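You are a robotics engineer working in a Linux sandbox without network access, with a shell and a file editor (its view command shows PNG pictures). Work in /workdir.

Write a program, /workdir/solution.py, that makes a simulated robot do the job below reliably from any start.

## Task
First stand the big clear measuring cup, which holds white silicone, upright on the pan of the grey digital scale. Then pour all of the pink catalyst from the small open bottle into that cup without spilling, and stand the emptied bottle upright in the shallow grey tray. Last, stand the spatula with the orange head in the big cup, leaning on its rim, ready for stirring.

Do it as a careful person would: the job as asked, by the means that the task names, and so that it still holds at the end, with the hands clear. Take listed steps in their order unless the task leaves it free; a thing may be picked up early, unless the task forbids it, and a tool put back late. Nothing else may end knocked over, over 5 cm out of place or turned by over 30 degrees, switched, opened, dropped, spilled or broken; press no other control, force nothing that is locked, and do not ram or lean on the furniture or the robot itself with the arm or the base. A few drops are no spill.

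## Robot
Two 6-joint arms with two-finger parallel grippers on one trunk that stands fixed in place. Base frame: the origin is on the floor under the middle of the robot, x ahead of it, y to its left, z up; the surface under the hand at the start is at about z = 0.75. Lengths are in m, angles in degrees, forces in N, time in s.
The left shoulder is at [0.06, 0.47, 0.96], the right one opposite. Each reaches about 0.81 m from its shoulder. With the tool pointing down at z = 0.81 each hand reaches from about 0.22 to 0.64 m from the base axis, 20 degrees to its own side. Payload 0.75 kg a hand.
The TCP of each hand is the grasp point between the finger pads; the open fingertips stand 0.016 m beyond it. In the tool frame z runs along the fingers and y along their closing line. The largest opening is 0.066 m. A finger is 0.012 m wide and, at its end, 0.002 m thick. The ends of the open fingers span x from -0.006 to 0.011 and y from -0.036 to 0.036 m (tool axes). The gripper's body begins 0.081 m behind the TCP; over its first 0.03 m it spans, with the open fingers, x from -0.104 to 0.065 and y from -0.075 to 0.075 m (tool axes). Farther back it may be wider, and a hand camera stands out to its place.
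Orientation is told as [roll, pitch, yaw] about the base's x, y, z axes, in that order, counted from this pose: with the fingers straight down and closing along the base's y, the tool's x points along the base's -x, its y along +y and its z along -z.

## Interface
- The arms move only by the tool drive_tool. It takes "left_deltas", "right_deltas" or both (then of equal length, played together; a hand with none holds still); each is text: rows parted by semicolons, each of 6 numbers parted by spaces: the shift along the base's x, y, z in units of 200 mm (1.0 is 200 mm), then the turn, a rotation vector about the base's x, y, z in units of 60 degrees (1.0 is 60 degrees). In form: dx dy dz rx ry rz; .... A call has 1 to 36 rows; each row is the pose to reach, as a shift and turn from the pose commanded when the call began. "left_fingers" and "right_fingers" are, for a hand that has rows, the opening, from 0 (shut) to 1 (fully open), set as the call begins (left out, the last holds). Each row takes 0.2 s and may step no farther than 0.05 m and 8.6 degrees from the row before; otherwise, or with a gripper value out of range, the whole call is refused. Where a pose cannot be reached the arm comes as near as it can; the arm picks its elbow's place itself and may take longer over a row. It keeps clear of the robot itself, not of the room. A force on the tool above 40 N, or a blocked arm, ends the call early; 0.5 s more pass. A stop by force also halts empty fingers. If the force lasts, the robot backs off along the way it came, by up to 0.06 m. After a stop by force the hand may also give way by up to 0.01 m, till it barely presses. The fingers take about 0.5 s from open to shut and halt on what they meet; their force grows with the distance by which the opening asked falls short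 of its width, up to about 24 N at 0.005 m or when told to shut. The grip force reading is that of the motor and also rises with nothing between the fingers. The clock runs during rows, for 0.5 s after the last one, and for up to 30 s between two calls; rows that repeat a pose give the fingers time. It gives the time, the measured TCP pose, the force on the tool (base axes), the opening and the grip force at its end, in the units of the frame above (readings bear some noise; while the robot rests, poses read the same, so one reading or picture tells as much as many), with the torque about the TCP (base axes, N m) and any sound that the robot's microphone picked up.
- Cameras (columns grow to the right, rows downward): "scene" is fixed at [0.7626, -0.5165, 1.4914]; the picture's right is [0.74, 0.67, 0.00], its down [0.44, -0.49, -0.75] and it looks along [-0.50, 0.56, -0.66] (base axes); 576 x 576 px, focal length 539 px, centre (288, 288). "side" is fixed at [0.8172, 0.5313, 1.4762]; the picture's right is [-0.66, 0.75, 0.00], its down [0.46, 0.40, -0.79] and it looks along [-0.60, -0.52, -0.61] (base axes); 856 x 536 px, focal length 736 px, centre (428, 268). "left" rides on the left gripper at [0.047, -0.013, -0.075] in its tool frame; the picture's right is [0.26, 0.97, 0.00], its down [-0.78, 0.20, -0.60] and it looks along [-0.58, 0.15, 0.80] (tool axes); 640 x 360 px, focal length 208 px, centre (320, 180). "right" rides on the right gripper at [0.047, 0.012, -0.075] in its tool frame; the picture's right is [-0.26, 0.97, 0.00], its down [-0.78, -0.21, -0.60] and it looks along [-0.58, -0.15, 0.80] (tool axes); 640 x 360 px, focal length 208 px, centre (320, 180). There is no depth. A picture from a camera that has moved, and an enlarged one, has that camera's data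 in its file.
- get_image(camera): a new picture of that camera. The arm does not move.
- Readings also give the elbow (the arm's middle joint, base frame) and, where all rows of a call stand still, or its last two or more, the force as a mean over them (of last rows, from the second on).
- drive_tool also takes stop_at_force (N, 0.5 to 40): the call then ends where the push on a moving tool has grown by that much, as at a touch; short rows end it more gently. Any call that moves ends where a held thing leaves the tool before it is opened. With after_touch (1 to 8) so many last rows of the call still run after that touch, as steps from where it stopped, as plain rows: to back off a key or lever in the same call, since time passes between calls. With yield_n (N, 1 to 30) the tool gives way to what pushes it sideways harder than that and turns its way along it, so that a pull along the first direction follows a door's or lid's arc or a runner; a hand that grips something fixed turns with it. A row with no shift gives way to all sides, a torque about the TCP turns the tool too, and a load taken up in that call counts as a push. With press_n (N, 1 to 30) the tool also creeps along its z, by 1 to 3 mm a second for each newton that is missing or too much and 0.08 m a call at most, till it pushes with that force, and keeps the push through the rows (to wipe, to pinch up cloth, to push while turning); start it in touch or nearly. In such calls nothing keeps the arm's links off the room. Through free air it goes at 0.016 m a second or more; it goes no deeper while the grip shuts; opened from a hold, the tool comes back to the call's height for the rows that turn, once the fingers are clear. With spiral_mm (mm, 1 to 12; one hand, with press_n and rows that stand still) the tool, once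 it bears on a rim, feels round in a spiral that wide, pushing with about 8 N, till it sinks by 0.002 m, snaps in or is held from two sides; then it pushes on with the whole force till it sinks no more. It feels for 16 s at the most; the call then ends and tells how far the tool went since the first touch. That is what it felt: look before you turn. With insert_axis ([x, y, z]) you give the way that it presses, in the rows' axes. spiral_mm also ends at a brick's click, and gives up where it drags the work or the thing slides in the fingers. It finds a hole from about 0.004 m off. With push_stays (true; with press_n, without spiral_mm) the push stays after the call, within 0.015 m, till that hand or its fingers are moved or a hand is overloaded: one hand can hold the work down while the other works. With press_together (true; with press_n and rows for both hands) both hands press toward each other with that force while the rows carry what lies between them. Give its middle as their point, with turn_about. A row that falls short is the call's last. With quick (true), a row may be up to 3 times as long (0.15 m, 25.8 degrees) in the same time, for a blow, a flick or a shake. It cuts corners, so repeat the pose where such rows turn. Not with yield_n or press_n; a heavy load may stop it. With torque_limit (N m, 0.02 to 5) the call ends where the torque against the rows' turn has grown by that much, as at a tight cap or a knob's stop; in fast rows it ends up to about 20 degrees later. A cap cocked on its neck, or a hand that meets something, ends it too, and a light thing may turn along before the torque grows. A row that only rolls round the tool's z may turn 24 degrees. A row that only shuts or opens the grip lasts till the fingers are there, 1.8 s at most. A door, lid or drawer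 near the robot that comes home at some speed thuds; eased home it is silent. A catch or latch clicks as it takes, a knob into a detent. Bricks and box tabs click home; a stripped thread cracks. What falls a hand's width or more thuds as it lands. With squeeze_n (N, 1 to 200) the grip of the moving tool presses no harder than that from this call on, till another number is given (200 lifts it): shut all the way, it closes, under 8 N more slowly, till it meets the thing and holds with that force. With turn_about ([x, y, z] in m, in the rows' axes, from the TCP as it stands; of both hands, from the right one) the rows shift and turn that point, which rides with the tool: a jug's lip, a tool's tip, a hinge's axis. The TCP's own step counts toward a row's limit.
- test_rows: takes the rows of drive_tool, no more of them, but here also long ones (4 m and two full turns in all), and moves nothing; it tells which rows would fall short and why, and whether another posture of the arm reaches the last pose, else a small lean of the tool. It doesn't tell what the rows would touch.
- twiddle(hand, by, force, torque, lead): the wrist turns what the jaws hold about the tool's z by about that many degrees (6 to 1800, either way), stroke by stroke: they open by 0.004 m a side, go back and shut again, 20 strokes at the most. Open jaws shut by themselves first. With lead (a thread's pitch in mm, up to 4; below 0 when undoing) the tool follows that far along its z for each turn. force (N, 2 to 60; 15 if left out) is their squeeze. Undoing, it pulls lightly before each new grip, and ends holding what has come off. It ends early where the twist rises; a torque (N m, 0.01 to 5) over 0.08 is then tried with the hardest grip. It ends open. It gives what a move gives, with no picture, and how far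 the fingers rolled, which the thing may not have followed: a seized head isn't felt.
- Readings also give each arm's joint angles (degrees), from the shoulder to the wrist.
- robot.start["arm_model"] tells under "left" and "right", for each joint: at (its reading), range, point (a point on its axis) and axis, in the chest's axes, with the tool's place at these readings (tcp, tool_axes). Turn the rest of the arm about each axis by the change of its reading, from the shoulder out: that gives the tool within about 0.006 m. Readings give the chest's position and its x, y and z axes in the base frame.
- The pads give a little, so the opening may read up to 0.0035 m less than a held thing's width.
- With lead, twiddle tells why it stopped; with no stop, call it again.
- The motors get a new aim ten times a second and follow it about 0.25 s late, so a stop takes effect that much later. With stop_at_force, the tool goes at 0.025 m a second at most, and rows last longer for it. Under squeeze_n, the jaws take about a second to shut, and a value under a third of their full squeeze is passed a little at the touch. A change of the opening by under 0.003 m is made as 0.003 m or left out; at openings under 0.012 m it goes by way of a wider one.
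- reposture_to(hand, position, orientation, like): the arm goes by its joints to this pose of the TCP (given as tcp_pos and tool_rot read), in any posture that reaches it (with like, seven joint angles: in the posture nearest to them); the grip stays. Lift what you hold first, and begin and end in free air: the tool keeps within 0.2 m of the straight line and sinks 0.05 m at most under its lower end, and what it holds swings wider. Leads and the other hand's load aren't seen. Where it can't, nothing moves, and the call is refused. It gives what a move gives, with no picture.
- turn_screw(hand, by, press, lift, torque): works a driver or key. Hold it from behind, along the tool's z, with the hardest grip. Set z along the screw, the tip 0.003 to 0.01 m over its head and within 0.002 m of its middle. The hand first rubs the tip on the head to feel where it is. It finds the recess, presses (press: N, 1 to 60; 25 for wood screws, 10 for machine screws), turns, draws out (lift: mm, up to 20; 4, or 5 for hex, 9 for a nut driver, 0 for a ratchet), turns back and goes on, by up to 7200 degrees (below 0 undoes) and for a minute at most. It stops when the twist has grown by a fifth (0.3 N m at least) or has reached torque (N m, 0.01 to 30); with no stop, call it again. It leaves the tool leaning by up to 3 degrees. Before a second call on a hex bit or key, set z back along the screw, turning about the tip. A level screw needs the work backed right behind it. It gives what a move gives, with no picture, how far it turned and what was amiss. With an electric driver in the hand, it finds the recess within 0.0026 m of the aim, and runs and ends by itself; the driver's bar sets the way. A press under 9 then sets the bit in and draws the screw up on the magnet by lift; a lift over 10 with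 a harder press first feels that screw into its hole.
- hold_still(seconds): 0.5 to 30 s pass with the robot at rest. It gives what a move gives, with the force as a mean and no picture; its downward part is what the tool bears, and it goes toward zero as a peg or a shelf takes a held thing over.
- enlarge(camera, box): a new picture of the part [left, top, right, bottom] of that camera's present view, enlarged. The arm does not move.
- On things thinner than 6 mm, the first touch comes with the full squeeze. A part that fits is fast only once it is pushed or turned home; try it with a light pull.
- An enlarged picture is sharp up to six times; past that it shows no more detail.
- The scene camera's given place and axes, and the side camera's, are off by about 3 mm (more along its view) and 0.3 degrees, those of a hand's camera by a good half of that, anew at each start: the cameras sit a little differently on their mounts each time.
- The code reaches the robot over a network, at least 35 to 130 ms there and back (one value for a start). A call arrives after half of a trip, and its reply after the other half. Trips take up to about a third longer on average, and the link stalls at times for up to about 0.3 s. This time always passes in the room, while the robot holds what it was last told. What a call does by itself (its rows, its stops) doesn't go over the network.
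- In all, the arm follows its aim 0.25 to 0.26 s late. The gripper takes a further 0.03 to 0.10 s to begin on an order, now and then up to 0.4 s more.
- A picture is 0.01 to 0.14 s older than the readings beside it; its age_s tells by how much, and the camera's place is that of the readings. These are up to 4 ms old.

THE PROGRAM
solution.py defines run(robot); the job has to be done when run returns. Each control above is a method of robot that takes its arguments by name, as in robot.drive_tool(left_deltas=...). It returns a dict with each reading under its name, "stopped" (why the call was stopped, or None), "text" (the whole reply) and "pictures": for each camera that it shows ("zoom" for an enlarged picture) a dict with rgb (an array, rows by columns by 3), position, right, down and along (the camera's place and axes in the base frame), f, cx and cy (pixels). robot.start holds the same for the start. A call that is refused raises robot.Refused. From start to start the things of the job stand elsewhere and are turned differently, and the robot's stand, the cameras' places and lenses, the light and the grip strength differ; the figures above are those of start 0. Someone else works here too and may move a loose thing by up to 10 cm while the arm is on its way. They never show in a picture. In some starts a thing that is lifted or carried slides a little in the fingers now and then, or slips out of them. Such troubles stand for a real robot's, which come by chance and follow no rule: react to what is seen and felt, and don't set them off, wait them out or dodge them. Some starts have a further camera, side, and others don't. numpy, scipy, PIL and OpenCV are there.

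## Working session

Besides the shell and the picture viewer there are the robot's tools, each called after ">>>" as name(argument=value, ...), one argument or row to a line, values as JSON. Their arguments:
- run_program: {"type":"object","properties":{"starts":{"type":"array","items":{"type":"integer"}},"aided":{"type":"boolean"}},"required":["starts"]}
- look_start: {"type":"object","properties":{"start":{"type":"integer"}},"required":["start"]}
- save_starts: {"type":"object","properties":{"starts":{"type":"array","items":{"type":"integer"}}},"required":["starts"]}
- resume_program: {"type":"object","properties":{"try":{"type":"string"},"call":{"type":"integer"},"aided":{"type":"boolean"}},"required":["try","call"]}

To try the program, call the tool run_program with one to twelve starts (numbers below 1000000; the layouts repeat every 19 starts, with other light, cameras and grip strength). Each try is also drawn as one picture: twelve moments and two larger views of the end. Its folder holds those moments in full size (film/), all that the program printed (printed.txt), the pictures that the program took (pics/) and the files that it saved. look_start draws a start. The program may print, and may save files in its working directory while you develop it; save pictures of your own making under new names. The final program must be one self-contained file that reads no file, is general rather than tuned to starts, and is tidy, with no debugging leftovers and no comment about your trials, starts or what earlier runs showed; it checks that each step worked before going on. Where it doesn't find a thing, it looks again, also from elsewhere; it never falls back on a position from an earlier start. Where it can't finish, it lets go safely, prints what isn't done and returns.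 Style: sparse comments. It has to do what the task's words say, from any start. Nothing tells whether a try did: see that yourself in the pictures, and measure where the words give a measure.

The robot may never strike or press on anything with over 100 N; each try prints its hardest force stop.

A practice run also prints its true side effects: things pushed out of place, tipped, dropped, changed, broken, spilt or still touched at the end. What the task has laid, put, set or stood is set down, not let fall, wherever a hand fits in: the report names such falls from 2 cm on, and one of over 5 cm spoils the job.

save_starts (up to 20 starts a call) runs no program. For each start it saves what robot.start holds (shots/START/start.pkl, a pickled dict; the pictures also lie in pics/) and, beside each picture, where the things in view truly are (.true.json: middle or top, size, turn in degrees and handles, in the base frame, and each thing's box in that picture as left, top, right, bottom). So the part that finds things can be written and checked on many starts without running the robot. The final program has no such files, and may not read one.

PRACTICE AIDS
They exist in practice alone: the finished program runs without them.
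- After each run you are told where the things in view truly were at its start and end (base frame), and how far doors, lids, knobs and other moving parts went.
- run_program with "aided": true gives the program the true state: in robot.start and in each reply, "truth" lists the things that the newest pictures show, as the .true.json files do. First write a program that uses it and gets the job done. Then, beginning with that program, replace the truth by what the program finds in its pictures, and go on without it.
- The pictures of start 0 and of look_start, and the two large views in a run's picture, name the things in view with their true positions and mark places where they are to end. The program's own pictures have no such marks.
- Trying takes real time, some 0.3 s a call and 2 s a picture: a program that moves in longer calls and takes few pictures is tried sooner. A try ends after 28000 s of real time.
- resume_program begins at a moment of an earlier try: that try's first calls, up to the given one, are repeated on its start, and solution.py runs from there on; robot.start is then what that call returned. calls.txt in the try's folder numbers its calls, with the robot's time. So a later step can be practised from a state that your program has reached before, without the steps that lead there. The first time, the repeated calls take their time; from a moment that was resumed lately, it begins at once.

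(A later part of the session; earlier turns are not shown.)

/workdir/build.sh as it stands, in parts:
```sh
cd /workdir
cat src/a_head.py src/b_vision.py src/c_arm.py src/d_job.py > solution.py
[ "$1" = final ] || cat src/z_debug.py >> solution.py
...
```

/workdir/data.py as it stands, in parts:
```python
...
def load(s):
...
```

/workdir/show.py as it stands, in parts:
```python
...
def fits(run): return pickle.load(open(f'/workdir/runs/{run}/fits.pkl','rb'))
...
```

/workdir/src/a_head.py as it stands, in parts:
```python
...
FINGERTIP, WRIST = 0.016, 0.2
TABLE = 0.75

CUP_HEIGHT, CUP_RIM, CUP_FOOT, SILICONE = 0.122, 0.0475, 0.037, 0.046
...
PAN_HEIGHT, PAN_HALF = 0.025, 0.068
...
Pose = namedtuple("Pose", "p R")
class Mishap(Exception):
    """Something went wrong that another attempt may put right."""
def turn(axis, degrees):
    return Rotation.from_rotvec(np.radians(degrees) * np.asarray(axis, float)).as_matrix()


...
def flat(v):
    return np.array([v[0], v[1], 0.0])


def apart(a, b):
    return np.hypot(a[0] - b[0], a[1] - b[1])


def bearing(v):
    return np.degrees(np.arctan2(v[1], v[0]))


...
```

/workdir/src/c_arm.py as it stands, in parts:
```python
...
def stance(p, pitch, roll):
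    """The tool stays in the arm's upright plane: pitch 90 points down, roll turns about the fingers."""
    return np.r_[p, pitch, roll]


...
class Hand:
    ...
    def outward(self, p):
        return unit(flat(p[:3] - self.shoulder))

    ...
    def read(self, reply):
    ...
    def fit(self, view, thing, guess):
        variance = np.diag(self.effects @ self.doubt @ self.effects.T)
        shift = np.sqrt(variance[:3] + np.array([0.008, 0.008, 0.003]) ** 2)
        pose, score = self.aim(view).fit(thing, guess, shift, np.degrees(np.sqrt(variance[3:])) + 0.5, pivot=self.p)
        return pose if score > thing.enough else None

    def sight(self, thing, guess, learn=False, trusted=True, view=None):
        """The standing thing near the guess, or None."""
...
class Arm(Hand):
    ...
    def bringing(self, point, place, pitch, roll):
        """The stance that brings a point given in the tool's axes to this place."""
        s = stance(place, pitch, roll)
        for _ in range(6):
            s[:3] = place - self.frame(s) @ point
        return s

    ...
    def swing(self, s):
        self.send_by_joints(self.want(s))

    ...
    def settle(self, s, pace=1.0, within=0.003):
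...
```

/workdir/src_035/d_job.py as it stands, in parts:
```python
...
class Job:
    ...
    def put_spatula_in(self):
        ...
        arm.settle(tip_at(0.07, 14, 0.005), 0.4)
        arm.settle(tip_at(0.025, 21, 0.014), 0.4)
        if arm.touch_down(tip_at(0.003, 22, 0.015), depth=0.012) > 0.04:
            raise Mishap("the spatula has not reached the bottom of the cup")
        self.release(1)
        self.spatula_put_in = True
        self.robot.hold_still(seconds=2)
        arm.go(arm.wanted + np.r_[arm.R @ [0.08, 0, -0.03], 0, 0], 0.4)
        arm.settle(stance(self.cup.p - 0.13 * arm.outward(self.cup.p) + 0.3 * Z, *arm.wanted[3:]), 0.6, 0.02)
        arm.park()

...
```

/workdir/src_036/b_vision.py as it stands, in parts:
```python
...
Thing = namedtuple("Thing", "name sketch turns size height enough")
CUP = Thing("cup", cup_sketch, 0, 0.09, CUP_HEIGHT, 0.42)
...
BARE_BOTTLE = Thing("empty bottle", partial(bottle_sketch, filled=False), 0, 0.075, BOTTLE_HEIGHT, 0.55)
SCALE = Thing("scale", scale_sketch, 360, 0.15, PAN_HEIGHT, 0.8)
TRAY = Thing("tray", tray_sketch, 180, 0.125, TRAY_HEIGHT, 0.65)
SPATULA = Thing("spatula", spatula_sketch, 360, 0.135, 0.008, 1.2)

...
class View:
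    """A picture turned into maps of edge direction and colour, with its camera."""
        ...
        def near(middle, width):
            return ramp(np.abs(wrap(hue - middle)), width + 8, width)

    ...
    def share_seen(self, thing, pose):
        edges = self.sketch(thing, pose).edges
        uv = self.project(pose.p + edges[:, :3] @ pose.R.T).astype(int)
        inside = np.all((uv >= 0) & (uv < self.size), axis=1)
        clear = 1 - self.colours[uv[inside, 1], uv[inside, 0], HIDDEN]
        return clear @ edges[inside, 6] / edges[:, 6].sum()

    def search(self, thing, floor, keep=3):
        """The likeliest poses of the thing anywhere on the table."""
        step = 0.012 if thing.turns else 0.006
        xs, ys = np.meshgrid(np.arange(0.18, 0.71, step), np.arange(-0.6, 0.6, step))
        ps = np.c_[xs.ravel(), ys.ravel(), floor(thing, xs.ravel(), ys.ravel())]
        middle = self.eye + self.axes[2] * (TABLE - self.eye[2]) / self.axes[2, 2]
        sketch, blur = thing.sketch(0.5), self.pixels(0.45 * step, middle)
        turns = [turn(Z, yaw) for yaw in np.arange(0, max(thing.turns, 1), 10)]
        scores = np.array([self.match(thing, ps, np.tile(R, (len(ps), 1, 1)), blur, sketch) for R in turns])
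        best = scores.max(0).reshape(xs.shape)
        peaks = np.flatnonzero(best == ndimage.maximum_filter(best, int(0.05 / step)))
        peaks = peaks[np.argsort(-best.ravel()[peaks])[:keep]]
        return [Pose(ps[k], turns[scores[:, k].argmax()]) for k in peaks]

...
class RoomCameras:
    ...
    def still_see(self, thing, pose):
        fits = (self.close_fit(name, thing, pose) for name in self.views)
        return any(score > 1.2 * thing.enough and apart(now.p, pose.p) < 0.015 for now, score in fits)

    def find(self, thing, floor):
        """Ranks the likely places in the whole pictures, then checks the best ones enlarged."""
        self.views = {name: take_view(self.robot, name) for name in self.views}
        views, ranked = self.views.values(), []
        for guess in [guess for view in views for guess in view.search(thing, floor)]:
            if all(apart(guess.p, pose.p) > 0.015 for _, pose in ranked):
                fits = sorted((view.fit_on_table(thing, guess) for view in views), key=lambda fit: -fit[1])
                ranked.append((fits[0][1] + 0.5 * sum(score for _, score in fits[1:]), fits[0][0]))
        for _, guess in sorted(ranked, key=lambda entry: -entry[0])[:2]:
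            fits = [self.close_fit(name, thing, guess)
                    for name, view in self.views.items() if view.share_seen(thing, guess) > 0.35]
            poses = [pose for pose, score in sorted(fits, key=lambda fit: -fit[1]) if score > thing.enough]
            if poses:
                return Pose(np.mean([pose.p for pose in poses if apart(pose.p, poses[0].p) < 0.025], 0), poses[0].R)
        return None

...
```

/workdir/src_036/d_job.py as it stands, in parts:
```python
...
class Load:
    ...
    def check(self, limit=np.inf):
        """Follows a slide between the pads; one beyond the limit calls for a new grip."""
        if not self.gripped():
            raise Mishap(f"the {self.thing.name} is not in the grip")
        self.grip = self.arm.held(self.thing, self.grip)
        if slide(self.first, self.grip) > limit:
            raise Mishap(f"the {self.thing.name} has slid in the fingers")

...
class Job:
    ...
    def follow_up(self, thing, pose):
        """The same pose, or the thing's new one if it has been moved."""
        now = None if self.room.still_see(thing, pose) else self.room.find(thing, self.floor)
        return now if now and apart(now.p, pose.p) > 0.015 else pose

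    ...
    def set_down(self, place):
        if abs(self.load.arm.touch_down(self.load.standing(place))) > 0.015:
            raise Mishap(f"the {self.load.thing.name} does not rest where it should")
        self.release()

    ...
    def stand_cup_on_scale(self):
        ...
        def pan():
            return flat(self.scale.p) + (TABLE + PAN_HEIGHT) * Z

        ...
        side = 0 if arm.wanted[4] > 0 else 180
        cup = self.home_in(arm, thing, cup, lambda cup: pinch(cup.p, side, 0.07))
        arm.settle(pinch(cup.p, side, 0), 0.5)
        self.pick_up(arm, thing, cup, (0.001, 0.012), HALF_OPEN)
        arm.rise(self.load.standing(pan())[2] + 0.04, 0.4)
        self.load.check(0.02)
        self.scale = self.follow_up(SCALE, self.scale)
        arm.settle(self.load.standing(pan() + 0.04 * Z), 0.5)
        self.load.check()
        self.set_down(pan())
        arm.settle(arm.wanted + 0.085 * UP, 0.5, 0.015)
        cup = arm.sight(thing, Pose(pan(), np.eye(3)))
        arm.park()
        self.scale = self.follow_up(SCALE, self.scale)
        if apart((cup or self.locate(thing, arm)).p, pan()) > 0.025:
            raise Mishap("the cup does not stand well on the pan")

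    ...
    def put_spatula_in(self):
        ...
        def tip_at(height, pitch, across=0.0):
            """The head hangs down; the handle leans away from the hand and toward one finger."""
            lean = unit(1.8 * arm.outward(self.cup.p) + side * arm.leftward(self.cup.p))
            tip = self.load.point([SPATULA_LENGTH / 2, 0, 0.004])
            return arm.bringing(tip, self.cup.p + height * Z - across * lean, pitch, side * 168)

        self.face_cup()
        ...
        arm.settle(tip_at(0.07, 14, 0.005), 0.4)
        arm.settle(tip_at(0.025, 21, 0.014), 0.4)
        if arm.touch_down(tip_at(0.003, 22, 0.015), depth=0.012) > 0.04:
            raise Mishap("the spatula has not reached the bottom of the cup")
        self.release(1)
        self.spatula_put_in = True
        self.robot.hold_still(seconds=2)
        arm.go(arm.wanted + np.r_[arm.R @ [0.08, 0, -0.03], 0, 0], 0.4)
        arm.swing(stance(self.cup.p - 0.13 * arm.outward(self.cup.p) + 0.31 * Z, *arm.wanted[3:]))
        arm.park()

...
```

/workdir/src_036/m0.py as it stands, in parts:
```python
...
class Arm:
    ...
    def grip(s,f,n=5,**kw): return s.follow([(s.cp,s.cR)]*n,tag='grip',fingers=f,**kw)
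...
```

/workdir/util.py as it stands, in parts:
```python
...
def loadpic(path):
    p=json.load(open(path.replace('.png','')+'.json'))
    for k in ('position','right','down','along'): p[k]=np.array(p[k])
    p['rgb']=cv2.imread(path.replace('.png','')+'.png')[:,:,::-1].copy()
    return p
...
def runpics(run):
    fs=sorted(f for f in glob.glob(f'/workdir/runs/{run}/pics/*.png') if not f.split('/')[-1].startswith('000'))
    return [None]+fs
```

View /workdir/my/z.png

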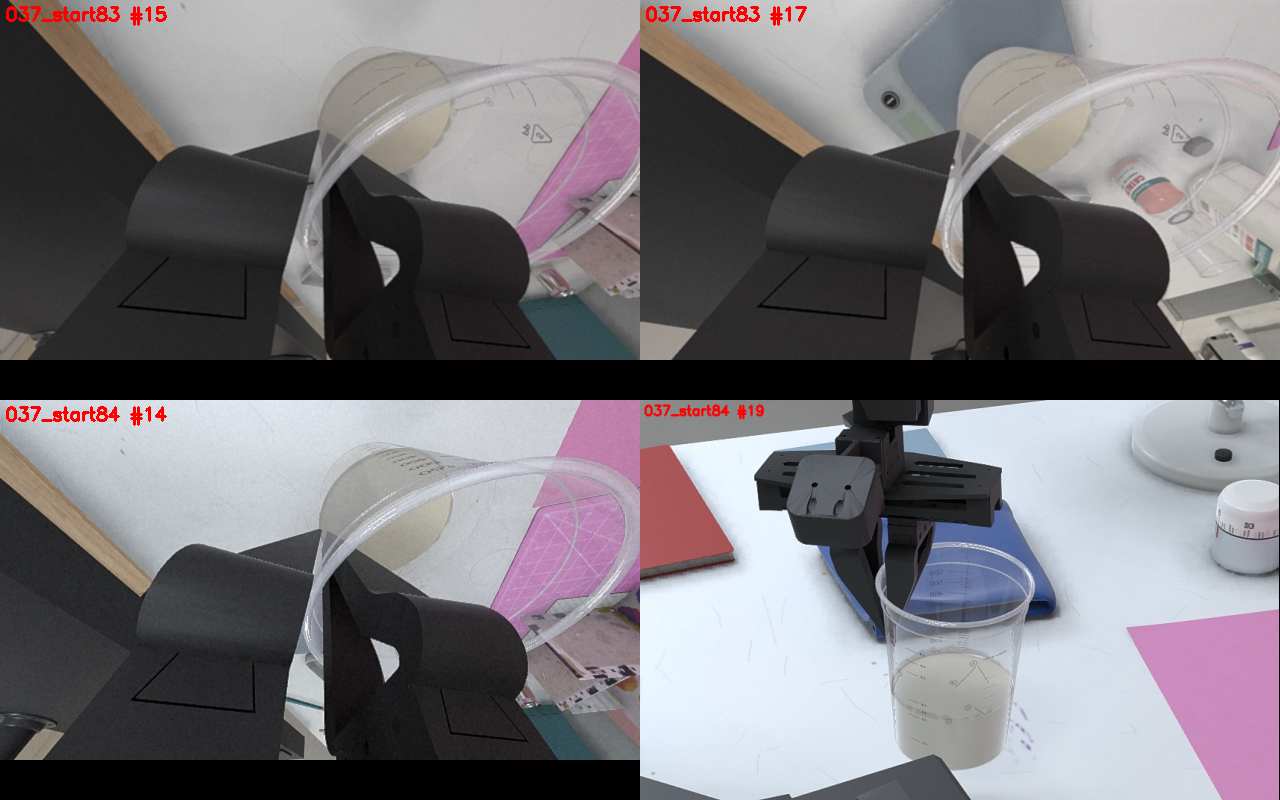

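```bash
cd /workdir && cat vt.py | head -30; cat > t_pan.py <<'P'
from vt import *
import pickle,glob
np.set_printoptions(suppress=True,precision=1,linewidth=200)
for d in sorted(glob.glob('runs/03[0567]*')):
    run=d.split('/')[1]; F=pickle.load(open(d+'/fits.pkl','rb')); T=[t for t in pickle.load(open(d+'/track.pkl','rb')) if t[1] in('get_image','enlarge')]
    sc=[f for f in F if f[2]=='scale' and f[1]=='left']
    if not sc: continue
    sc=Pose(flat(sc[-1][4][0])+TABLE*Z,turn(Z,bearing(sc[-1][4][1][:,0])))
    c=[f for f in F if f[1]=='left' and f[2]=='cup' and abs(f[9][2])<.2 and (apart(T[f[0]-1][3][0][0],sc.p)<.07 or T[f[0]-1][3][0][0][1]>.49)]
    if not c: print(run,'none'); continue
    f=c[0]; p,R,_=T[f[0]-1][3][0]
    v=View(util.loadpic(util.runpics(run)[f[0]])); v.eye=p+R@f[9]; v.axes=f[10]@R.T
    if run.endswith('84'): sc=Pose(np.array([.574,.527,.75]),turn(Z,-90))
    out=[]
    for dx,dy in((0,0),(.05,0),(-.05,0),(0,.05),(0,-.05),(.06,.06)):
        g=Pose(sc.p+[dx,dy,0],sc.R); pose,s=v.fit(SCALE,g,[.01,.01,.003],[1.2,1.2,2],pivot=p)
        out.append('%.2f/%.0f'%(s,apart(pose.p,sc.p)*1000))
    print(run,'seen %.2f'%v.share_seen(SCALE,sc),*out)
P
python t_pan.py
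```

```text
import sys,time
exec(open('/workdir/src/a_head.py').read()); exec(open('/workdir/src/b_vision.py').read())
import util
from data import *
NAMES={'cup':'big measuring cup','bottle':'catalyst bottle','scale':'digital scale','tray':'drying tray','spatula':'mixing spatula'}
def true_pose(thing,th):
    t=th[NAMES[thing.name]]
    R=turn(Z,t['yaw']+(90 if thing is SCALE else 0))
    p=np.array([*t['centre'][:2],t['foot_top_z'][0]])
    if thing is SCALE: p=p+R@[.022,0,0]
    return Pose(p,R)
def draw(view,thing,pose,im=None,col=(255,0,0),k=1):
    im=view.rgb.copy() if im is None else im
    sk=view.sketch(thing,pose); R=pose.R
    if not thing.turns: R=R@turn(Z,bearing(R.T@(view.eye-pose.p)))
    for u,v in view.project(pose.p+sk.edges[:,:3]@R.T): cv2.circle(im,(int(u*k),int(v*k)),1,col,-1)
    return im
030_start57 seen 0.71 0.93/3 0.93/3 0.52/42 0.52/47 0.54/22 0.00/89
030_start59 seen 0.71 0.78/0 0.25/46 0.41/41 0.51/51 0.35/27 0.04/85
030_start60 seen 0.70 0.51/1 0.20/56 0.30/40 0.52/37 0.27/40 0.03/89
030_start62 seen 0.67 0.76/2 0.10/45 0.43/41 0.68/48 0.32/39 0.24/70
030_start63 seen 0.69 0.91/3 0.35/64 0.44/42 0.54/46 0.40/29 0.05/80
030_start64 seen 0.71 0.99/2 0.36/59 0.52/42 0.59/48 0.99/1 -0.00/87
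030_start68 seen 0.65 0.77/3 0.29/45 0.44/43 0.60/40 0.37/27 -0.00/88
030_start69 seen 0.62 0.63/1 0.22/53 0.38/40 0.61/39 0.27/46 0.04/84
035_start60 seen 0.70 0.54/1 0.22/56 0.29/40 0.46/41 0.26/40 0.04/85
035_start69 seen 0.64 0.62/2 0.19/53 0.38/40 0.59/40 0.27/42 0.04/85
035_start70 seen 0.67 0.70/2 0.21/49 0.36/38 0.55/41 0.37/25 0.04/89
035_start71 seen 0.68 0.80/3 0.27/47 0.40/40 0.52/54 0.33/28 0.05/82
035_start72 seen 0.67 0.72/2 0.20/55 0.41/42 0.60/44 0.34/29 0.07/76
035_start73 seen 0.69 0.75/6 0.25/45 0.40/41 0.56/38 0.33/25 0.02/83
035_start74 seen 0.66 0.74/12 0.27/47 0.38/40 0.58/32 0.34/23 0.03/90
035_start75 seen 0.70 0.66/1 0.25/46 0.36/41 0.59/44 0.33/25 0.03/88
036_start60 seen 0.70 0.58/4 0.25/57 0.31/40 0.51/34 0.37/26 0.04/80
036_start76 seen 0.71 0.90/4 0.35/62 0.56/41 0.52/53 0.89/1 -0.01/85
036_start77 seen 0.71 0.85/2 0.28/44 0.48/42 0.53/53 0.35/28 0.02/87
036_start78 seen 0.67 0.73/2 0.22/46 0.35/42 0.48/52 0.33/31 0.04/84
036_start79 seen 0.68 0.70/11 0.28/45 0.37/39 0.50/41 0.27/40 0.02/86
036_start80 seen 0.64 0.62/3 0.11/61 0.34/41 0.61/44 0.32/26 0.04/85
036_start81 seen 0.68 0.80/3 0.16/47 0.39/40 0.53/44 0.38/37 0.02/81
036_start82 seen 0.71 0.78/4 0.30/64 0.43/42 0.51/47 0.32/29 0.04/84
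037_start76 seen 0.72 0.93/2 0.37/61 0.55/42 0.86/7 0.91/2 0.00/79
037_start81 seen 0.68 0.66/2 0.08/46 0.37/40 0.59/45 0.23/39 0.11/76
037_start83 seen 0.71 0.85/1 0.28/46 0.43/41 0.56/52 0.36/28 0.06/84
037_start84 seen 0.56 0.10/11 0.15/46 -0.00/59 0.14/51 0.25/48 0.04/87
037_start85 seen 0.69 0.73/2 0.26/49 0.41/40 0.63/45 0.38/24 0.06/86
037_start86 seen 0.70 0.87/3 0.28/48 0.42/39 0.60/35 0.38/24 0.00/87
```

```bash
cd /workdir && python - <<'P'
def edit(p,*pairs):
    s=open(p).read()
    for old,new in pairs:
        assert s.count(old)==1, old
        s=s.replace(old,new)
    open(p,'w').write(s)
edit('src/b_vision.py',
('''    def search(self, thing, floor, keep=3):
        """The likeliest poses of the thing anywhere on the table."""
        step = 0.012 if thing.turns else 0.006
        xs, ys = np.meshgrid(np.arange(0.18, 0.71, step), np.arange(-0.6, 0.6, step))
''','''    def search(self, thing, floor, area=WHOLE_TABLE, keep=3):
        """The likeliest poses of the thing in an area of the table."""
        step = 0.012 if thing.turns else 0.006
        xs, ys = np.meshgrid(*(np.arange(low, high, step) for low, high in area))
'''),
('''    def find(self, thing, floor):
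''','''    def find(self, thing, floor, area=WHOLE_TABLE):
'''),
('''for guess in view.search(thing, floor)]:
            if all(''','''for guess in view.search(thing, floor, area)]:
            if all('''),
('''SCALE = Thing("scale", scale_sketch, 360, 0.15, PAN_HEIGHT, 0.8)
''','''SCALE = Thing("scale", scale_sketch, 360, 0.15, PAN_HEIGHT, 0.8)
COVERED_SCALE = SCALE._replace(enough=0.33)
'''))
edit('src/a_head.py',
('''TABLE = 0.75
''','''TABLE, WHOLE_TABLE = 0.75, ((0.18, 0.71), (-0.6, 0.6))
'''))
edit('src/d_job.py',
('''        """The same pose, or the thing's new one if it has been moved."""
        now = None if self.room.still_see(thing, pose) else self.room.find(thing, self.floor)
''','''        """The same pose, or the thing's new one if it has been moved to somewhere near."""
        nearby = pose.p[:2, None] + [-0.11, 0.11]
        now = None if self.room.still_see(thing, pose) else self.room.find(thing, self.floor, nearby)
'''),
('''        self.load.check()
        self.set_down(pan())
''','''        self.load.check()
        if arm.sight(COVERED_SCALE, self.scale) is None:
            self.scale = None
            raise Mishap("the pan is not under the cup")
        self.set_down(pan())
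'''),
('''            return arm.bringing(tip, self.cup.p + height * Z - across * lean, pitch, side * 168)
''','''            pivoted = np.clip(np.degrees(np.arcsin(self.load.grip.R[2, 0])), -10, 10)
            return arm.bringing(tip, self.cup.p + height * Z - across * lean, pitch + pivoted, side * 168)
'''),
('''        arm.swing(stance(self.cup.p - 0.13 * arm.outward(self.cup.p) + 0.31 * Z, *arm.wanted[3:]))
''','''        arm.settle(stance(self.cup.p - 0.13 * arm.outward(self.cup.p) + 0.3 * Z, *arm.wanted[3:]), 0.6, 0.02)
'''))
P
sh build.sh; cat t_cup.py | head -20; python - <<'P'
import pickle,glob,numpy as np
for f in sorted(glob.glob('/workdir/runs/03[0567]*/fits.pkl')):
    F=[x for x in pickle.load(open(f,'rb')) if x[2]=='spatula' and x[1]=='right' and abs(x[9][2])<.2]
    T=pickle.load(open(f.replace('fits','track'),'rb'))
    tl=[t[2]['cup']['tilt'] for t in T[-45:] if 'cup' in t[2]]
    print(f.split('/')[3],' '.join('%.1f'%np.degrees(np.arcsin(x[4][1][2,0])) for x in F[-5:]),'| grip',F and F[-1][4][0].round(3),'cup tilt',tl and max(tl))
P
```

```text
1184 solution.py
from vt import *
import pickle,glob
np.set_printoptions(suppress=True,precision=0,linewidth=200)
for run in sorted(sum([glob.glob('runs/%s_start*'%a) for a in sys.argv[1:]],[])):
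    T=pickle.load(open(run+'/track.pkl','rb')); T=[(t,name,tr,arms) for (t,name,tr,_),(_,_,_,arms) in zip(T,T[1:]) if arms]
    k=[i for i,x in enumerate(T) if x[3][0][2]<0.012]; a,b=k[0],k[-1]
    loc=lambda i,j: T[j][3][0][1].T@(np.array(T[i][2]['cup']['centre'])-T[j][3][0][0])*1000
    c0=np.array(T[0][2]['cup']['centre']); R=T[a][3][0][1]
    sc=T[b][2]['scale']; pan=np.array(sc['centre'])+turn(Z,sc['yaw']+90)@[.022,0,0]
    Rb=T[b][3][0][1]; c=np.array(T[b+2][2]['cup']['centre']); ce=np.array(T[-1][2]['cup']['centre'])
    print(run[5:].ljust(12),'before',loc(a-1,a-1),'pinched',loc(a,a),'down',loc(b,b),'placed(tool)',(Rb.T@flat(c-pan)*1000)[:2],'base',(c-pan)[:2]*1000,'end',(ce-pan)[:2]*1000)
    F=[f for f in pickle.load(open(run+'/fits.pkl','rb')) if f[2]=='cup' and np.linalg.norm(f[9])<.2]
    print('        nominal',F[0][3][0]*1000,'fits foot',[(f[4][0]*1000).round().astype(int).tolist() for f in F],'rim x',[round((f[4][0]+f[4][1][:,2]*.1)[0]*1000) for f in F])
030_start57 -0.4 0.4 0.8 -0.9 | grip [-0.053  0.     0.017] cup tilt []
030_start59 -0.8 -1.8 4.6 3.8 | grip [-0.066 -0.003  0.03 ] cup tilt []
030_start60 -0.4 -0.0 3.3 3.7 | grip [-0.056  0.001  0.024] cup tilt []
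030_start62 1.6 1.4 1.6 -0.1 | grip [-0.053  0.001  0.018] cup tilt []
030_start63 0.3 -0.8 -1.8 -0.9 | grip [-0.057  0.001  0.014] cup tilt []
030_start64 3.6 3.7 2.2 2.5 | grip [-0.055  0.     0.023] cup tilt []
030_start68 -0.6 0.2 -1.4 -1.6 -1.5 | grip [-0.072 -0.     0.024] cup tilt []
030_start69 -1.7 5.3 | grip [-0.052  0.001  0.032] cup tilt []
035_start60 0.5 0.5 3.4 3.7 | grip [-0.055  0.001  0.024] cup tilt 0
035_start69 -1.4 0.2 -0.1 0.4 | grip [-0.051  0.002  0.022] cup tilt 0
035_start70 -2.7 -2.1 -2.9 0.9 1.0 | grip [-0.06  -0.003  0.023] cup tilt 1
035_start71 -1.8 -1.6 1.7 1.3 | grip [-0.065 -0.001  0.025] cup tilt 0
035_start72 2.1 1.5 -0.9 -0.9 | grip [-0.055 -0.002  0.017] cup tilt 0
035_start73 0.5 0.7 0.9 1.3 | grip [-0.055  0.     0.015] cup tilt 0
035_start74 0.1 -0.7 -1.8 -2.5 | grip [-0.054 -0.001  0.016] cup tilt 1
035_start75 0.1 0.2 2.6 1.9 | grip [-0.071 -0.004  0.032] cup tilt 1
036_start60 2.4 2.5 9.7 7.7 | grip [-0.05  -0.     0.029] cup tilt []
036_start76 -0.2 -0.0 0.4 0.1 | grip [-0.055  0.     0.017] cup tilt []
036_start77 -2.4 -2.5 -2.0 -1.2 | grip [-0.056  0.001  0.021] cup tilt []
036_start78 -0.8 -0.9 1.1 1.3 | grip [-0.058 -0.002  0.02 ] cup tilt []
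036_start79 2.5 2.4 1.1 1.7 | grip [-0.068 -0.005  0.022] cup tilt []
036_start80 -1.8 -1.1 1.2 -0.4 | grip [-0.056 -0.001  0.016] cup tilt []
036_start81 -0.7 0.1 1.1 1.0 | grip [-0.054  0.     0.019] cup tilt []
036_start82 -1.8 -2.7 -2.8 -2.7 | grip [-0.056  0.001  0.016] cup tilt []
037_start76 -0.0 -0.3 0.2 -0.0 | grip [-0.061 -0.001  0.025] cup tilt 1
037_start81 1.4 -9.9 -8.4 -8.9 -8.2 | grip [-0.053  0.001  0.006] cup tilt 7
037_start83 2.0 3.4 3.4 2.8 | grip [-0.073  0.001  0.029] cup tilt 1
037_start84  | grip [] cup tilt 5
037_start85 -0.3 -0.9 -0.2 -0.3 | grip [-0.067  0.002  0.026] cup tilt 0
037_start86 1.1 1.0 1.1 1.0 | grip [-0.067 -0.004  0.024] cup tilt 1
```

```bash
cd /workdir && cat > t_near.py <<'P'
from vt import *
import pickle
np.set_printoptions(suppress=True,precision=3)
s=pickle.load(open('shots/3/start.pkl','rb')); v=View(s['pictures']['scene'])
fl=lambda t,x,y: TABLE+0*x
for th in (SCALE,TRAY,CUP):
    g=v.search(th,fl)[0]; n=v.search(th,fl,g.p[:2,None]+.06+[-.11,.11] if 0 else (g.p[:2,None]+.06)+np.array([-.11,.11]))
    print(th.name,g.p,[x.p for x in n])
P
python t_near.py
```

```text
scale [0.336 0.06  0.75 ] [array([0.334, 0.058, 0.75 ]), array([0.298, 0.202, 0.75 ]), array([0.49 , 0.022, 0.75 ])]
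tray [ 0.3   -0.132  0.75 ] [array([ 0.298, -0.122,  0.75 ]), array([0.322, 0.034, 0.75 ]), array([ 0.31 , -0.026,  0.75 ])]
cup [0.282 0.33  0.75 ] [array([0.28 , 0.334, 0.75 ]), array([0.352, 0.466, 0.75 ]), array([0.382, 0.49 , 0.75 ])]
```

>>> run_program(
  starts=[84,81,87,88,89,90,91,92],
  aided=true,
)

```text
start 84: the program ran to its end; ended at 323 s after 261 calls; force stops 0; side effects: none; picture: runs/038_start84/film.png
truly, at the start (base frame, m): big measuring cup middle [0.486, 0.244, 0.811], turned 167.0 degrees; scale pan top [0.392, 0.05, 0.775], turned -88.0 degrees; catalyst bottle middle [0.544, -0.073, 0.804], turned -124.0 degrees; drying tray middle [0.409, -0.137, 0.761], turned 101.0 degrees; mixing spatula middle [0.281, -0.357, 0.754], turned -55.0 degrees; scale power key middle [0.301, 0.097, 0.772], slid to -0.0 (shut 0.0, open 0.002); scale tare key middle [0.301, 0.003, 0.772], slid to -0.0 (shut 0.0, open 0.002); digital scale middle [0.37, 0.05, 0.762], turned -90.0 degrees; silicone can cap middle [0.61, -0.286, 0.92], turned -82.0 degrees
truly, at the end (base frame, m): big measuring cup middle [0.393, 0.04, 0.836], turned 158.0 degrees; scale pan top [0.392, 0.05, 0.775], turned -88.0 degrees; catalyst bottle middle [0.41, -0.137, 0.808], turned -121.0 degrees; drying tray middle [0.411, -0.135, 0.761], turned 101.0 degrees; mixing spatula middle [0.397, 0.065, 0.874], turned -97.0 degrees; silicone can cap middle [0.61, -0.286, 0.92], turned -82.0 degrees; hot glue stick middle [0.28, -0.625, 0.755], turned -15.0 degrees; hot glue stick middle [0.27, -0.655, 0.755], turned -2.0 degrees; used stick with cured rubber on it middle [0.4, -0.65, 0.751], turned -78.0 degrees; small measuring cup middle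 [0.58, -0.475, 0.788], turned -70.0 degrees; can of silicone middle [0.615, -0.318, 0.843], turned -82.0 degrees; microfibre cloth middle [0.565, 0.568, 0.761], its own corners [[0.489, 0.651, 0.753], [0.485, 0.641, 0.759], [0.473, 0.636, 0.762], [0.495, 0.652, 0.77]], 27% lying open; notebook middle [0.315, 0.735, 0.756], turned 7.0 degrees
truly, parts that move: scale power key slides from 0 (shut) to 2 (open) mm: -0 at the start, -0 to -0 on the way, -0 at the end; scale tare key slides from 0 (shut) to 2 (open) mm: -0 at the start, -0 to -0 on the way, -0 at the end
t 319.1 real 1360 pics 88 done 4 []

start 81: the program ran to its end; ended at 333 s after 265 calls; force stops 0; side effects: none; picture: runs/038_start81/film.png
truly, at the start (base frame, m): big measuring cup middle [0.517, 0.29, 0.811], turned -73.0 degrees; scale pan top [0.492, 0.1, 0.775], turned -88.0 degrees; catalyst bottle middle [0.593, -0.148, 0.804], turned 75.0 degrees; drying tray middle [0.363, -0.112, 0.761], turned -45.0 degrees; mixing spatula middle [0.492, -0.263, 0.754], turned -170.0 degrees; scale power key middle [0.401, 0.147, 0.772], slid to -0.0 (shut 0.0, open 0.002); scale tare key middle [0.401, 0.053, 0.772], slid to -0.0 (shut 0.0, open 0.002); digital scale middle [0.47, 0.1, 0.762], turned -90.0 degrees
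truly, at the end (base frame, m): big measuring cup middle [0.493, 0.101, 0.836], turned -83.0 degrees; scale pan top [0.492, 0.1, 0.775], turned -88.0 degrees; catalyst bottle middle [0.368, -0.109, 0.808], turned 93.0 degrees; drying tray middle [0.364, -0.111, 0.761], turned -45.0 degrees; mixing spatula middle [0.518, 0.11, 0.874], turned -161.0 degrees; hot glue stick middle [0.38, -0.575, 0.755], turned -15.0 degrees; hot glue stick middle [0.37, -0.605, 0.755], turned -2.0 degrees; used stick with cured rubber on it middle [0.5, -0.6, 0.751], turned -78.0 degrees; scale power key middle [0.401, 0.147, 0.772], slid to -0.0 (shut 0.0, open 0.002)
truly, parts that move: scale power key slides from 0 (shut) to 2 (open) mm: -0 at the start, -0 to -0 on the way, -0 at the end; scale tare key slides from 0 (shut) to 2 (open) mm: -0 at the start, -0 to -0 on the way, -0 at the end
t 332.9 real 1416 pics 72 done 4 []

start 87: the program ran to its end; ended at 324 s after 243 calls; force stops 0; side effects: none; picture: runs/038_start87/film.png
truly, at the start (base frame, m): big measuring cup middle [0.516, 0.272, 0.811], turned -69.0 degrees; scale pan top [0.392, 0.1, 0.775], turned -88.0 degrees; catalyst bottle middle [0.501, -0.09, 0.804], turned 34.0 degrees; drying tray middle [0.301, -0.087, 0.761], turned 87.0 degrees; mixing spatula middle [0.296, -0.307, 0.754], turned 77.0 degrees; scale power key middle [0.301, 0.147, 0.772], slid to -0.0 (shut 0.0, open 0.002); scale tare key middle [0.301, 0.053, 0.772], slid to -0.0 (shut 0.0, open 0.002); digital scale middle [0.37, 0.1, 0.762], turned -90.0 degrees; silicone can cap middle [0.61, -0.236, 0.92], turned -82.0 degrees
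truly, at the end (base frame, m): big measuring cup middle [0.397, 0.092, 0.836], turned -86.0 degrees; scale pan top [0.392, 0.1, 0.775], turned -88.0 degrees; catalyst bottle middle [0.304, -0.084, 0.808], turned 51.0 degrees; drying tray middle [0.302, -0.085, 0.761], turned 87.0 degrees; mixing spatula middle [0.418, 0.107, 0.874], turned -144.0 degrees; hot glue stick middle [0.28, -0.575, 0.755], turned -15.0 degrees; hot glue stick middle [0.27, -0.605, 0.755], turned -2.0 degrees; used stick with cured rubber on it middle [0.4, -0.6, 0.751], turned -78.0 degrees; silicone can cap middle [0.61, -0.236, 0.92], turned -82.0 degrees; small measuring cup middle [0.58, -0.425, 0.788], turned -70.0 degrees; scale power key middle [0.301, 0.147, 0.772], slid to -0.0 (shut 0.0, open 0.002); can of silicone middle [0.615, -0.268, 0.843], turned -82.0 degrees; glue gun trigger middle [0.31, -0.747, 0.766], turned to -0.0 degrees (shut 0.0, open 20.0)
truly, parts that move: scale power key slides from 0 (shut) to 2 (open) mm: -0 at the start, -0 to -0 on the way, -0 at the end; scale tare key slides from 0 (shut) to 2 (open) mm: -0 at the start, -0 to -0 on the way, -0 at the end; glue gun trigger turns from 0 (shut) to 20 (open) degrees: -0 at the start, -0 to -0 on the way, -0 at the end
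t 323.7 real 1315 pics 74 done 4 []

start 88: the program ran to its end; ended at 336 s after 250 calls; force stops 0; side effects: none; picture: runs/038_start88/film.png
truly, at the start (base frame, m): big measuring cup middle [0.374, 0.285, 0.811], turned -124.0 degrees; scale pan top [0.492, 0.1, 0.775], turned -88.0 degrees; catalyst bottle middle [0.534, -0.045, 0.804], turned -112.0 degrees; drying tray middle [0.381, -0.092, 0.761], turned -177.0 degrees; mixing spatula middle [0.532, -0.301, 0.754], turned -127.0 degrees; scale power key middle [0.401, 0.147, 0.772], slid to -0.0 (shut 0.0, open 0.002); scale tare key middle [0.401, 0.053, 0.772], slid to -0.0 (shut 0.0, open 0.002); digital scale middle [0.47, 0.1, 0.762], turned -90.0 degrees
truly, at the end (base frame, m): big measuring cup middle [0.497, 0.093, 0.836], turned -130.0 degrees; scale pan top [0.492, 0.1, 0.775], turned -88.0 degrees; catalyst bottle middle [0.384, -0.088, 0.808], turned -108.0 degrees; drying tray middle [0.382, -0.091, 0.761], turned -177.0 degrees; mixing spatula middle [0.502, 0.119, 0.874], turned -98.0 degrees; hot glue stick middle [0.38, -0.575, 0.755], turned -15.0 degrees; hot glue stick middle [0.37, -0.605, 0.755], turned -2.0 degrees; used stick with cured rubber on it middle [0.5, -0.6, 0.751], turned -78.0 degrees; scale power key middle [0.401, 0.147, 0.772], slid to -0.0 (shut 0.0, open 0.002)
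truly, parts that move: scale power key slides from 0 (shut) to 2 (open) mm: -0 at the start, -0 to -0 on the way, -0 at the end; scale tare key slides from 0 (shut) to 2 (open) mm: -0 at the start, -0 to -0 on the way, -0 at the end
t 335.7 real 1384 pics 72 done 4 []

start 89: the program ran to its end; ended at 320 s after 244 calls; force stops 0; side effects: none; picture: runs/038_start89/film.png
truly, at the start (base frame, m): big measuring cup middle [0.497, 0.342, 0.811], turned 44.0 degrees; scale pan top [0.442, 0.1, 0.775], turned -88.0 degrees; catalyst bottle middle [0.542, -0.132, 0.804], turned -103.0 degrees; drying tray middle [0.322, -0.083, 0.761], turned 15.0 degrees; mixing spatula middle [0.393, -0.338, 0.754], turned -36.0 degrees; scale power key middle [0.351, 0.147, 0.772], slid to -0.0 (shut 0.0, open 0.002); scale tare key middle [0.351, 0.053, 0.772], slid to -0.0 (shut 0.0, open 0.002); digital scale middle [0.42, 0.1, 0.762], turned -90.0 degrees
truly, at the end (base frame, m): big measuring cup middle [0.448, 0.098, 0.836], turned 15.0 degrees; scale pan top [0.442, 0.1, 0.775], turned -88.0 degrees; catalyst bottle middle [0.324, -0.078, 0.808], turned -75.0 degrees; drying tray middle [0.323, -0.082, 0.761], turned 15.0 degrees; mixing spatula middle [0.451, 0.123, 0.874], turned -98.0 degrees; hot glue stick middle [0.33, -0.575, 0.755], turned -15.0 degrees; hot glue stick middle [0.32, -0.605, 0.755], turned -2.0 degrees; used stick with cured rubber on it middle [0.45, -0.6, 0.751], turned -78.0 degrees; scale power key middle [0.351, 0.147, 0.772], slid to -0.0 (shut 0.0, open 0.002); silicone can cap middle [0.66, -0.236, 0.92], turned -82.0 degrees; small measuring cup middle [0.63, -0.425, 0.788], turned -70.0 degrees
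truly, parts that move: scale power key slides from 0 (shut) to 2 (open) mm: -0 at the start, -0 to -0 on the way, -0 at the end; scale tare key slides from 0 (shut) to 2 (open) mm: -0 at the start, -0 to -0 on the way, -0 at the end; top steel cabinet drawer slides from 0 (shut) to 315 (open) mm: 0 at the start, 0 to 0 on the way, 0 at the end
t 319.4 real 1392 pics 68 done 4 []

start 90: the program ran to its end; ended at 351 s after 281 calls; force stops 0; side effects: none; picture: runs/038_start90/film.png
truly, at the start (base frame, m): big measuring cup middle [0.396, 0.301, 0.811], turned -17.0 degrees; scale pan top [0.442, 0.1, 0.775], turned -88.0 degrees; catalyst bottle middle [0.533, -0.089, 0.804], turned -126.0 degrees; drying tray middle [0.326, -0.078, 0.761], turned 0.0 degrees; mixing spatula middle [0.478, -0.3, 0.754], turned 129.0 degrees; scale power key middle [0.351, 0.147, 0.772], slid to -0.0 (shut 0.0, open 0.002); scale tare key middle [0.351, 0.053, 0.772], slid to -0.0 (shut 0.0, open 0.002); digital scale middle [0.42, 0.1, 0.762], turned -90.0 degrees
truly, at the end (base frame, m): big measuring cup middle [0.46, 0.09, 0.836], turned -31.0 degrees; scale pan top [0.442, 0.1, 0.775], turned -88.0 degrees; catalyst bottle middle [0.326, -0.07, 0.808], turned -109.0 degrees; drying tray middle [0.327, -0.076, 0.761], turned 0.0 degrees; mixing spatula middle [0.487, 0.097, 0.881], turned -174.0 degrees; hot glue stick middle [0.33, -0.575, 0.755], turned -15.0 degrees; hot glue stick middle [0.32, -0.605, 0.755], turned -2.0 degrees; used stick with cured rubber on it middle [0.45, -0.6, 0.751], turned -78.0 degrees; scale power key middle [0.351, 0.147, 0.772], slid to -0.0 (shut 0.0, open 0.002); silicone can cap middle [0.66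, -0.236, 0.92], turned -82.0 degrees; small measuring cup middle [0.63, -0.425, 0.788], turned -70.0 degrees; glue gun trigger middle [0.36, -0.747, 0.766], turned to -0.0 degrees (shut 0.0, open 20.0)
truly, parts that move: scale power key slides from 0 (shut) to 2 (open) mm: -0 at the start, -0 to -0 on the way, -0 at the end; scale tare key slides from 0 (shut) to 2 (open) mm: -0 at the start, -0 to -0 on the way, -0 at the end; glue gun trigger turns from 0 (shut) to 20 (open) degrees: -0 at the start, -0 to -0 on the way, -0 at the end; degasser door turns from 0 (shut) to 105 (open) degrees: 0 at the start, 0 to 0 on the way, 0 at the end
t 350.5 real 1490 pics 80 done 4 ['30.9 cup has slid in the fingers']

start 91: the program ran to its end; ended at 317 s after 238 calls; force stops 0; side effects: none; picture: runs/038_start91/film.png
truly, at the start (base frame, m): big measuring cup middle [0.432, 0.336, 0.811], turned -102.0 degrees; scale pan top [0.442, 0.05, 0.775], turned -88.0 degrees; catalyst bottle middle [0.471, -0.156, 0.804], turned -107.0 degrees; drying tray middle [0.286, -0.163, 0.761], turned -91.0 degrees; mixing spatula middle [0.481, -0.298, 0.754], turned 8.0 degrees; scale power key middle [0.351, 0.097, 0.772], slid to -0.0 (shut 0.0, open 0.002); scale tare key middle [0.351, 0.003, 0.772], slid to -0.0 (shut 0.0, open 0.002); digital scale middle [0.42, 0.05, 0.762], turned -90.0 degrees
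truly, at the end (base frame, m): big measuring cup middle [0.445, 0.044, 0.836], turned -127.0 degrees; scale pan top [0.442, 0.05, 0.775], turned -88.0 degrees; catalyst bottle middle [0.302, -0.163, 0.808], turned -85.0 degrees; drying tray middle [0.289, -0.16, 0.761], turned -91.0 degrees; mixing spatula middle [0.442, 0.069, 0.874], turned -82.0 degrees; hot glue stick middle [0.33, -0.625, 0.755], turned -15.0 degrees; hot glue stick middle [0.32, -0.655, 0.755], turned -2.0 degrees; used stick with cured rubber on it middle [0.45, -0.65, 0.751], turned -78.0 degrees; silicone can cap middle [0.66, -0.286, 0.92], turned -82.0 degrees; small measuring cup middle [0.63, -0.475, 0.788], turned -70.0 degrees; can of silicone middle [0.665, -0.318, 0.843], turned -82.0 degrees
truly, parts that move: scale power key slides from 0 (shut) to 2 (open) mm: -0 at the start, -0 to -0 on the way, -0 at the end; scale tare key slides from 0 (shut) to 2 (open) mm: -0 at the start, -0 to -0 on the way, -0 at the end
t 316.1 real 1332 pics 68 done 4 []

start 92: the program ran to its end; ended at 319 s after 241 calls; force stops 0; side effects: none; picture: runs/038_start92/film.png
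truly, at the start (base frame, m): big measuring cup middle [0.306, 0.301, 0.811], turned 13.0 degrees; scale pan top [0.442, 0.1, 0.775], turned -88.0 degrees; catalyst bottle middle [0.574, -0.036, 0.804], turned 147.0 degrees; drying tray middle [0.32, -0.095, 0.761], turned 157.0 degrees; mixing spatula middle [0.332, -0.315, 0.754], turned -75.0 degrees; scale power key middle [0.351, 0.147, 0.772], slid to -0.0 (shut 0.0, open 0.002); scale tare key middle [0.351, 0.053, 0.772], slid to -0.0 (shut 0.0, open 0.002); digital scale middle [0.42, 0.1, 0.762], turned -90.0 degrees
truly, at the end (base frame, m): big measuring cup middle [0.447, 0.091, 0.836], turned 10.0 degrees; scale pan top [0.442, 0.1, 0.775], turned -88.0 degrees; catalyst bottle middle [0.323, -0.092, 0.808], turned 162.0 degrees; drying tray middle [0.322, -0.092, 0.761], turned 157.0 degrees; mixing spatula middle [0.45, 0.116, 0.875], turned -99.0 degrees; hot glue stick middle [0.33, -0.575, 0.755], turned -15.0 degrees; hot glue stick middle [0.32, -0.605, 0.755], turned -2.0 degrees; used stick with cured rubber on it middle [0.45, -0.6, 0.751], turned -78.0 degrees; scale power key middle [0.351, 0.147, 0.772], slid to -0.0 (shut 0.0, open 0.002); silicone can cap middle [0.66, -0.236, 0.92], turned -82.0 degrees; small measuring cup middle [0.63, -0.425, 0.788], turned -70.0 degrees
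truly, parts that move: scale power key slides from 0 (shut) to 2 (open) mm: -0 at the start, -0 to -0 on the way, -0 at the end; scale tare key slides from 0 (shut) to 2 (open) mm: -0 at the start, -0 to -0 on the way, -0 at the end
t 317.9 real 1323 pics 71 done 4 []
```

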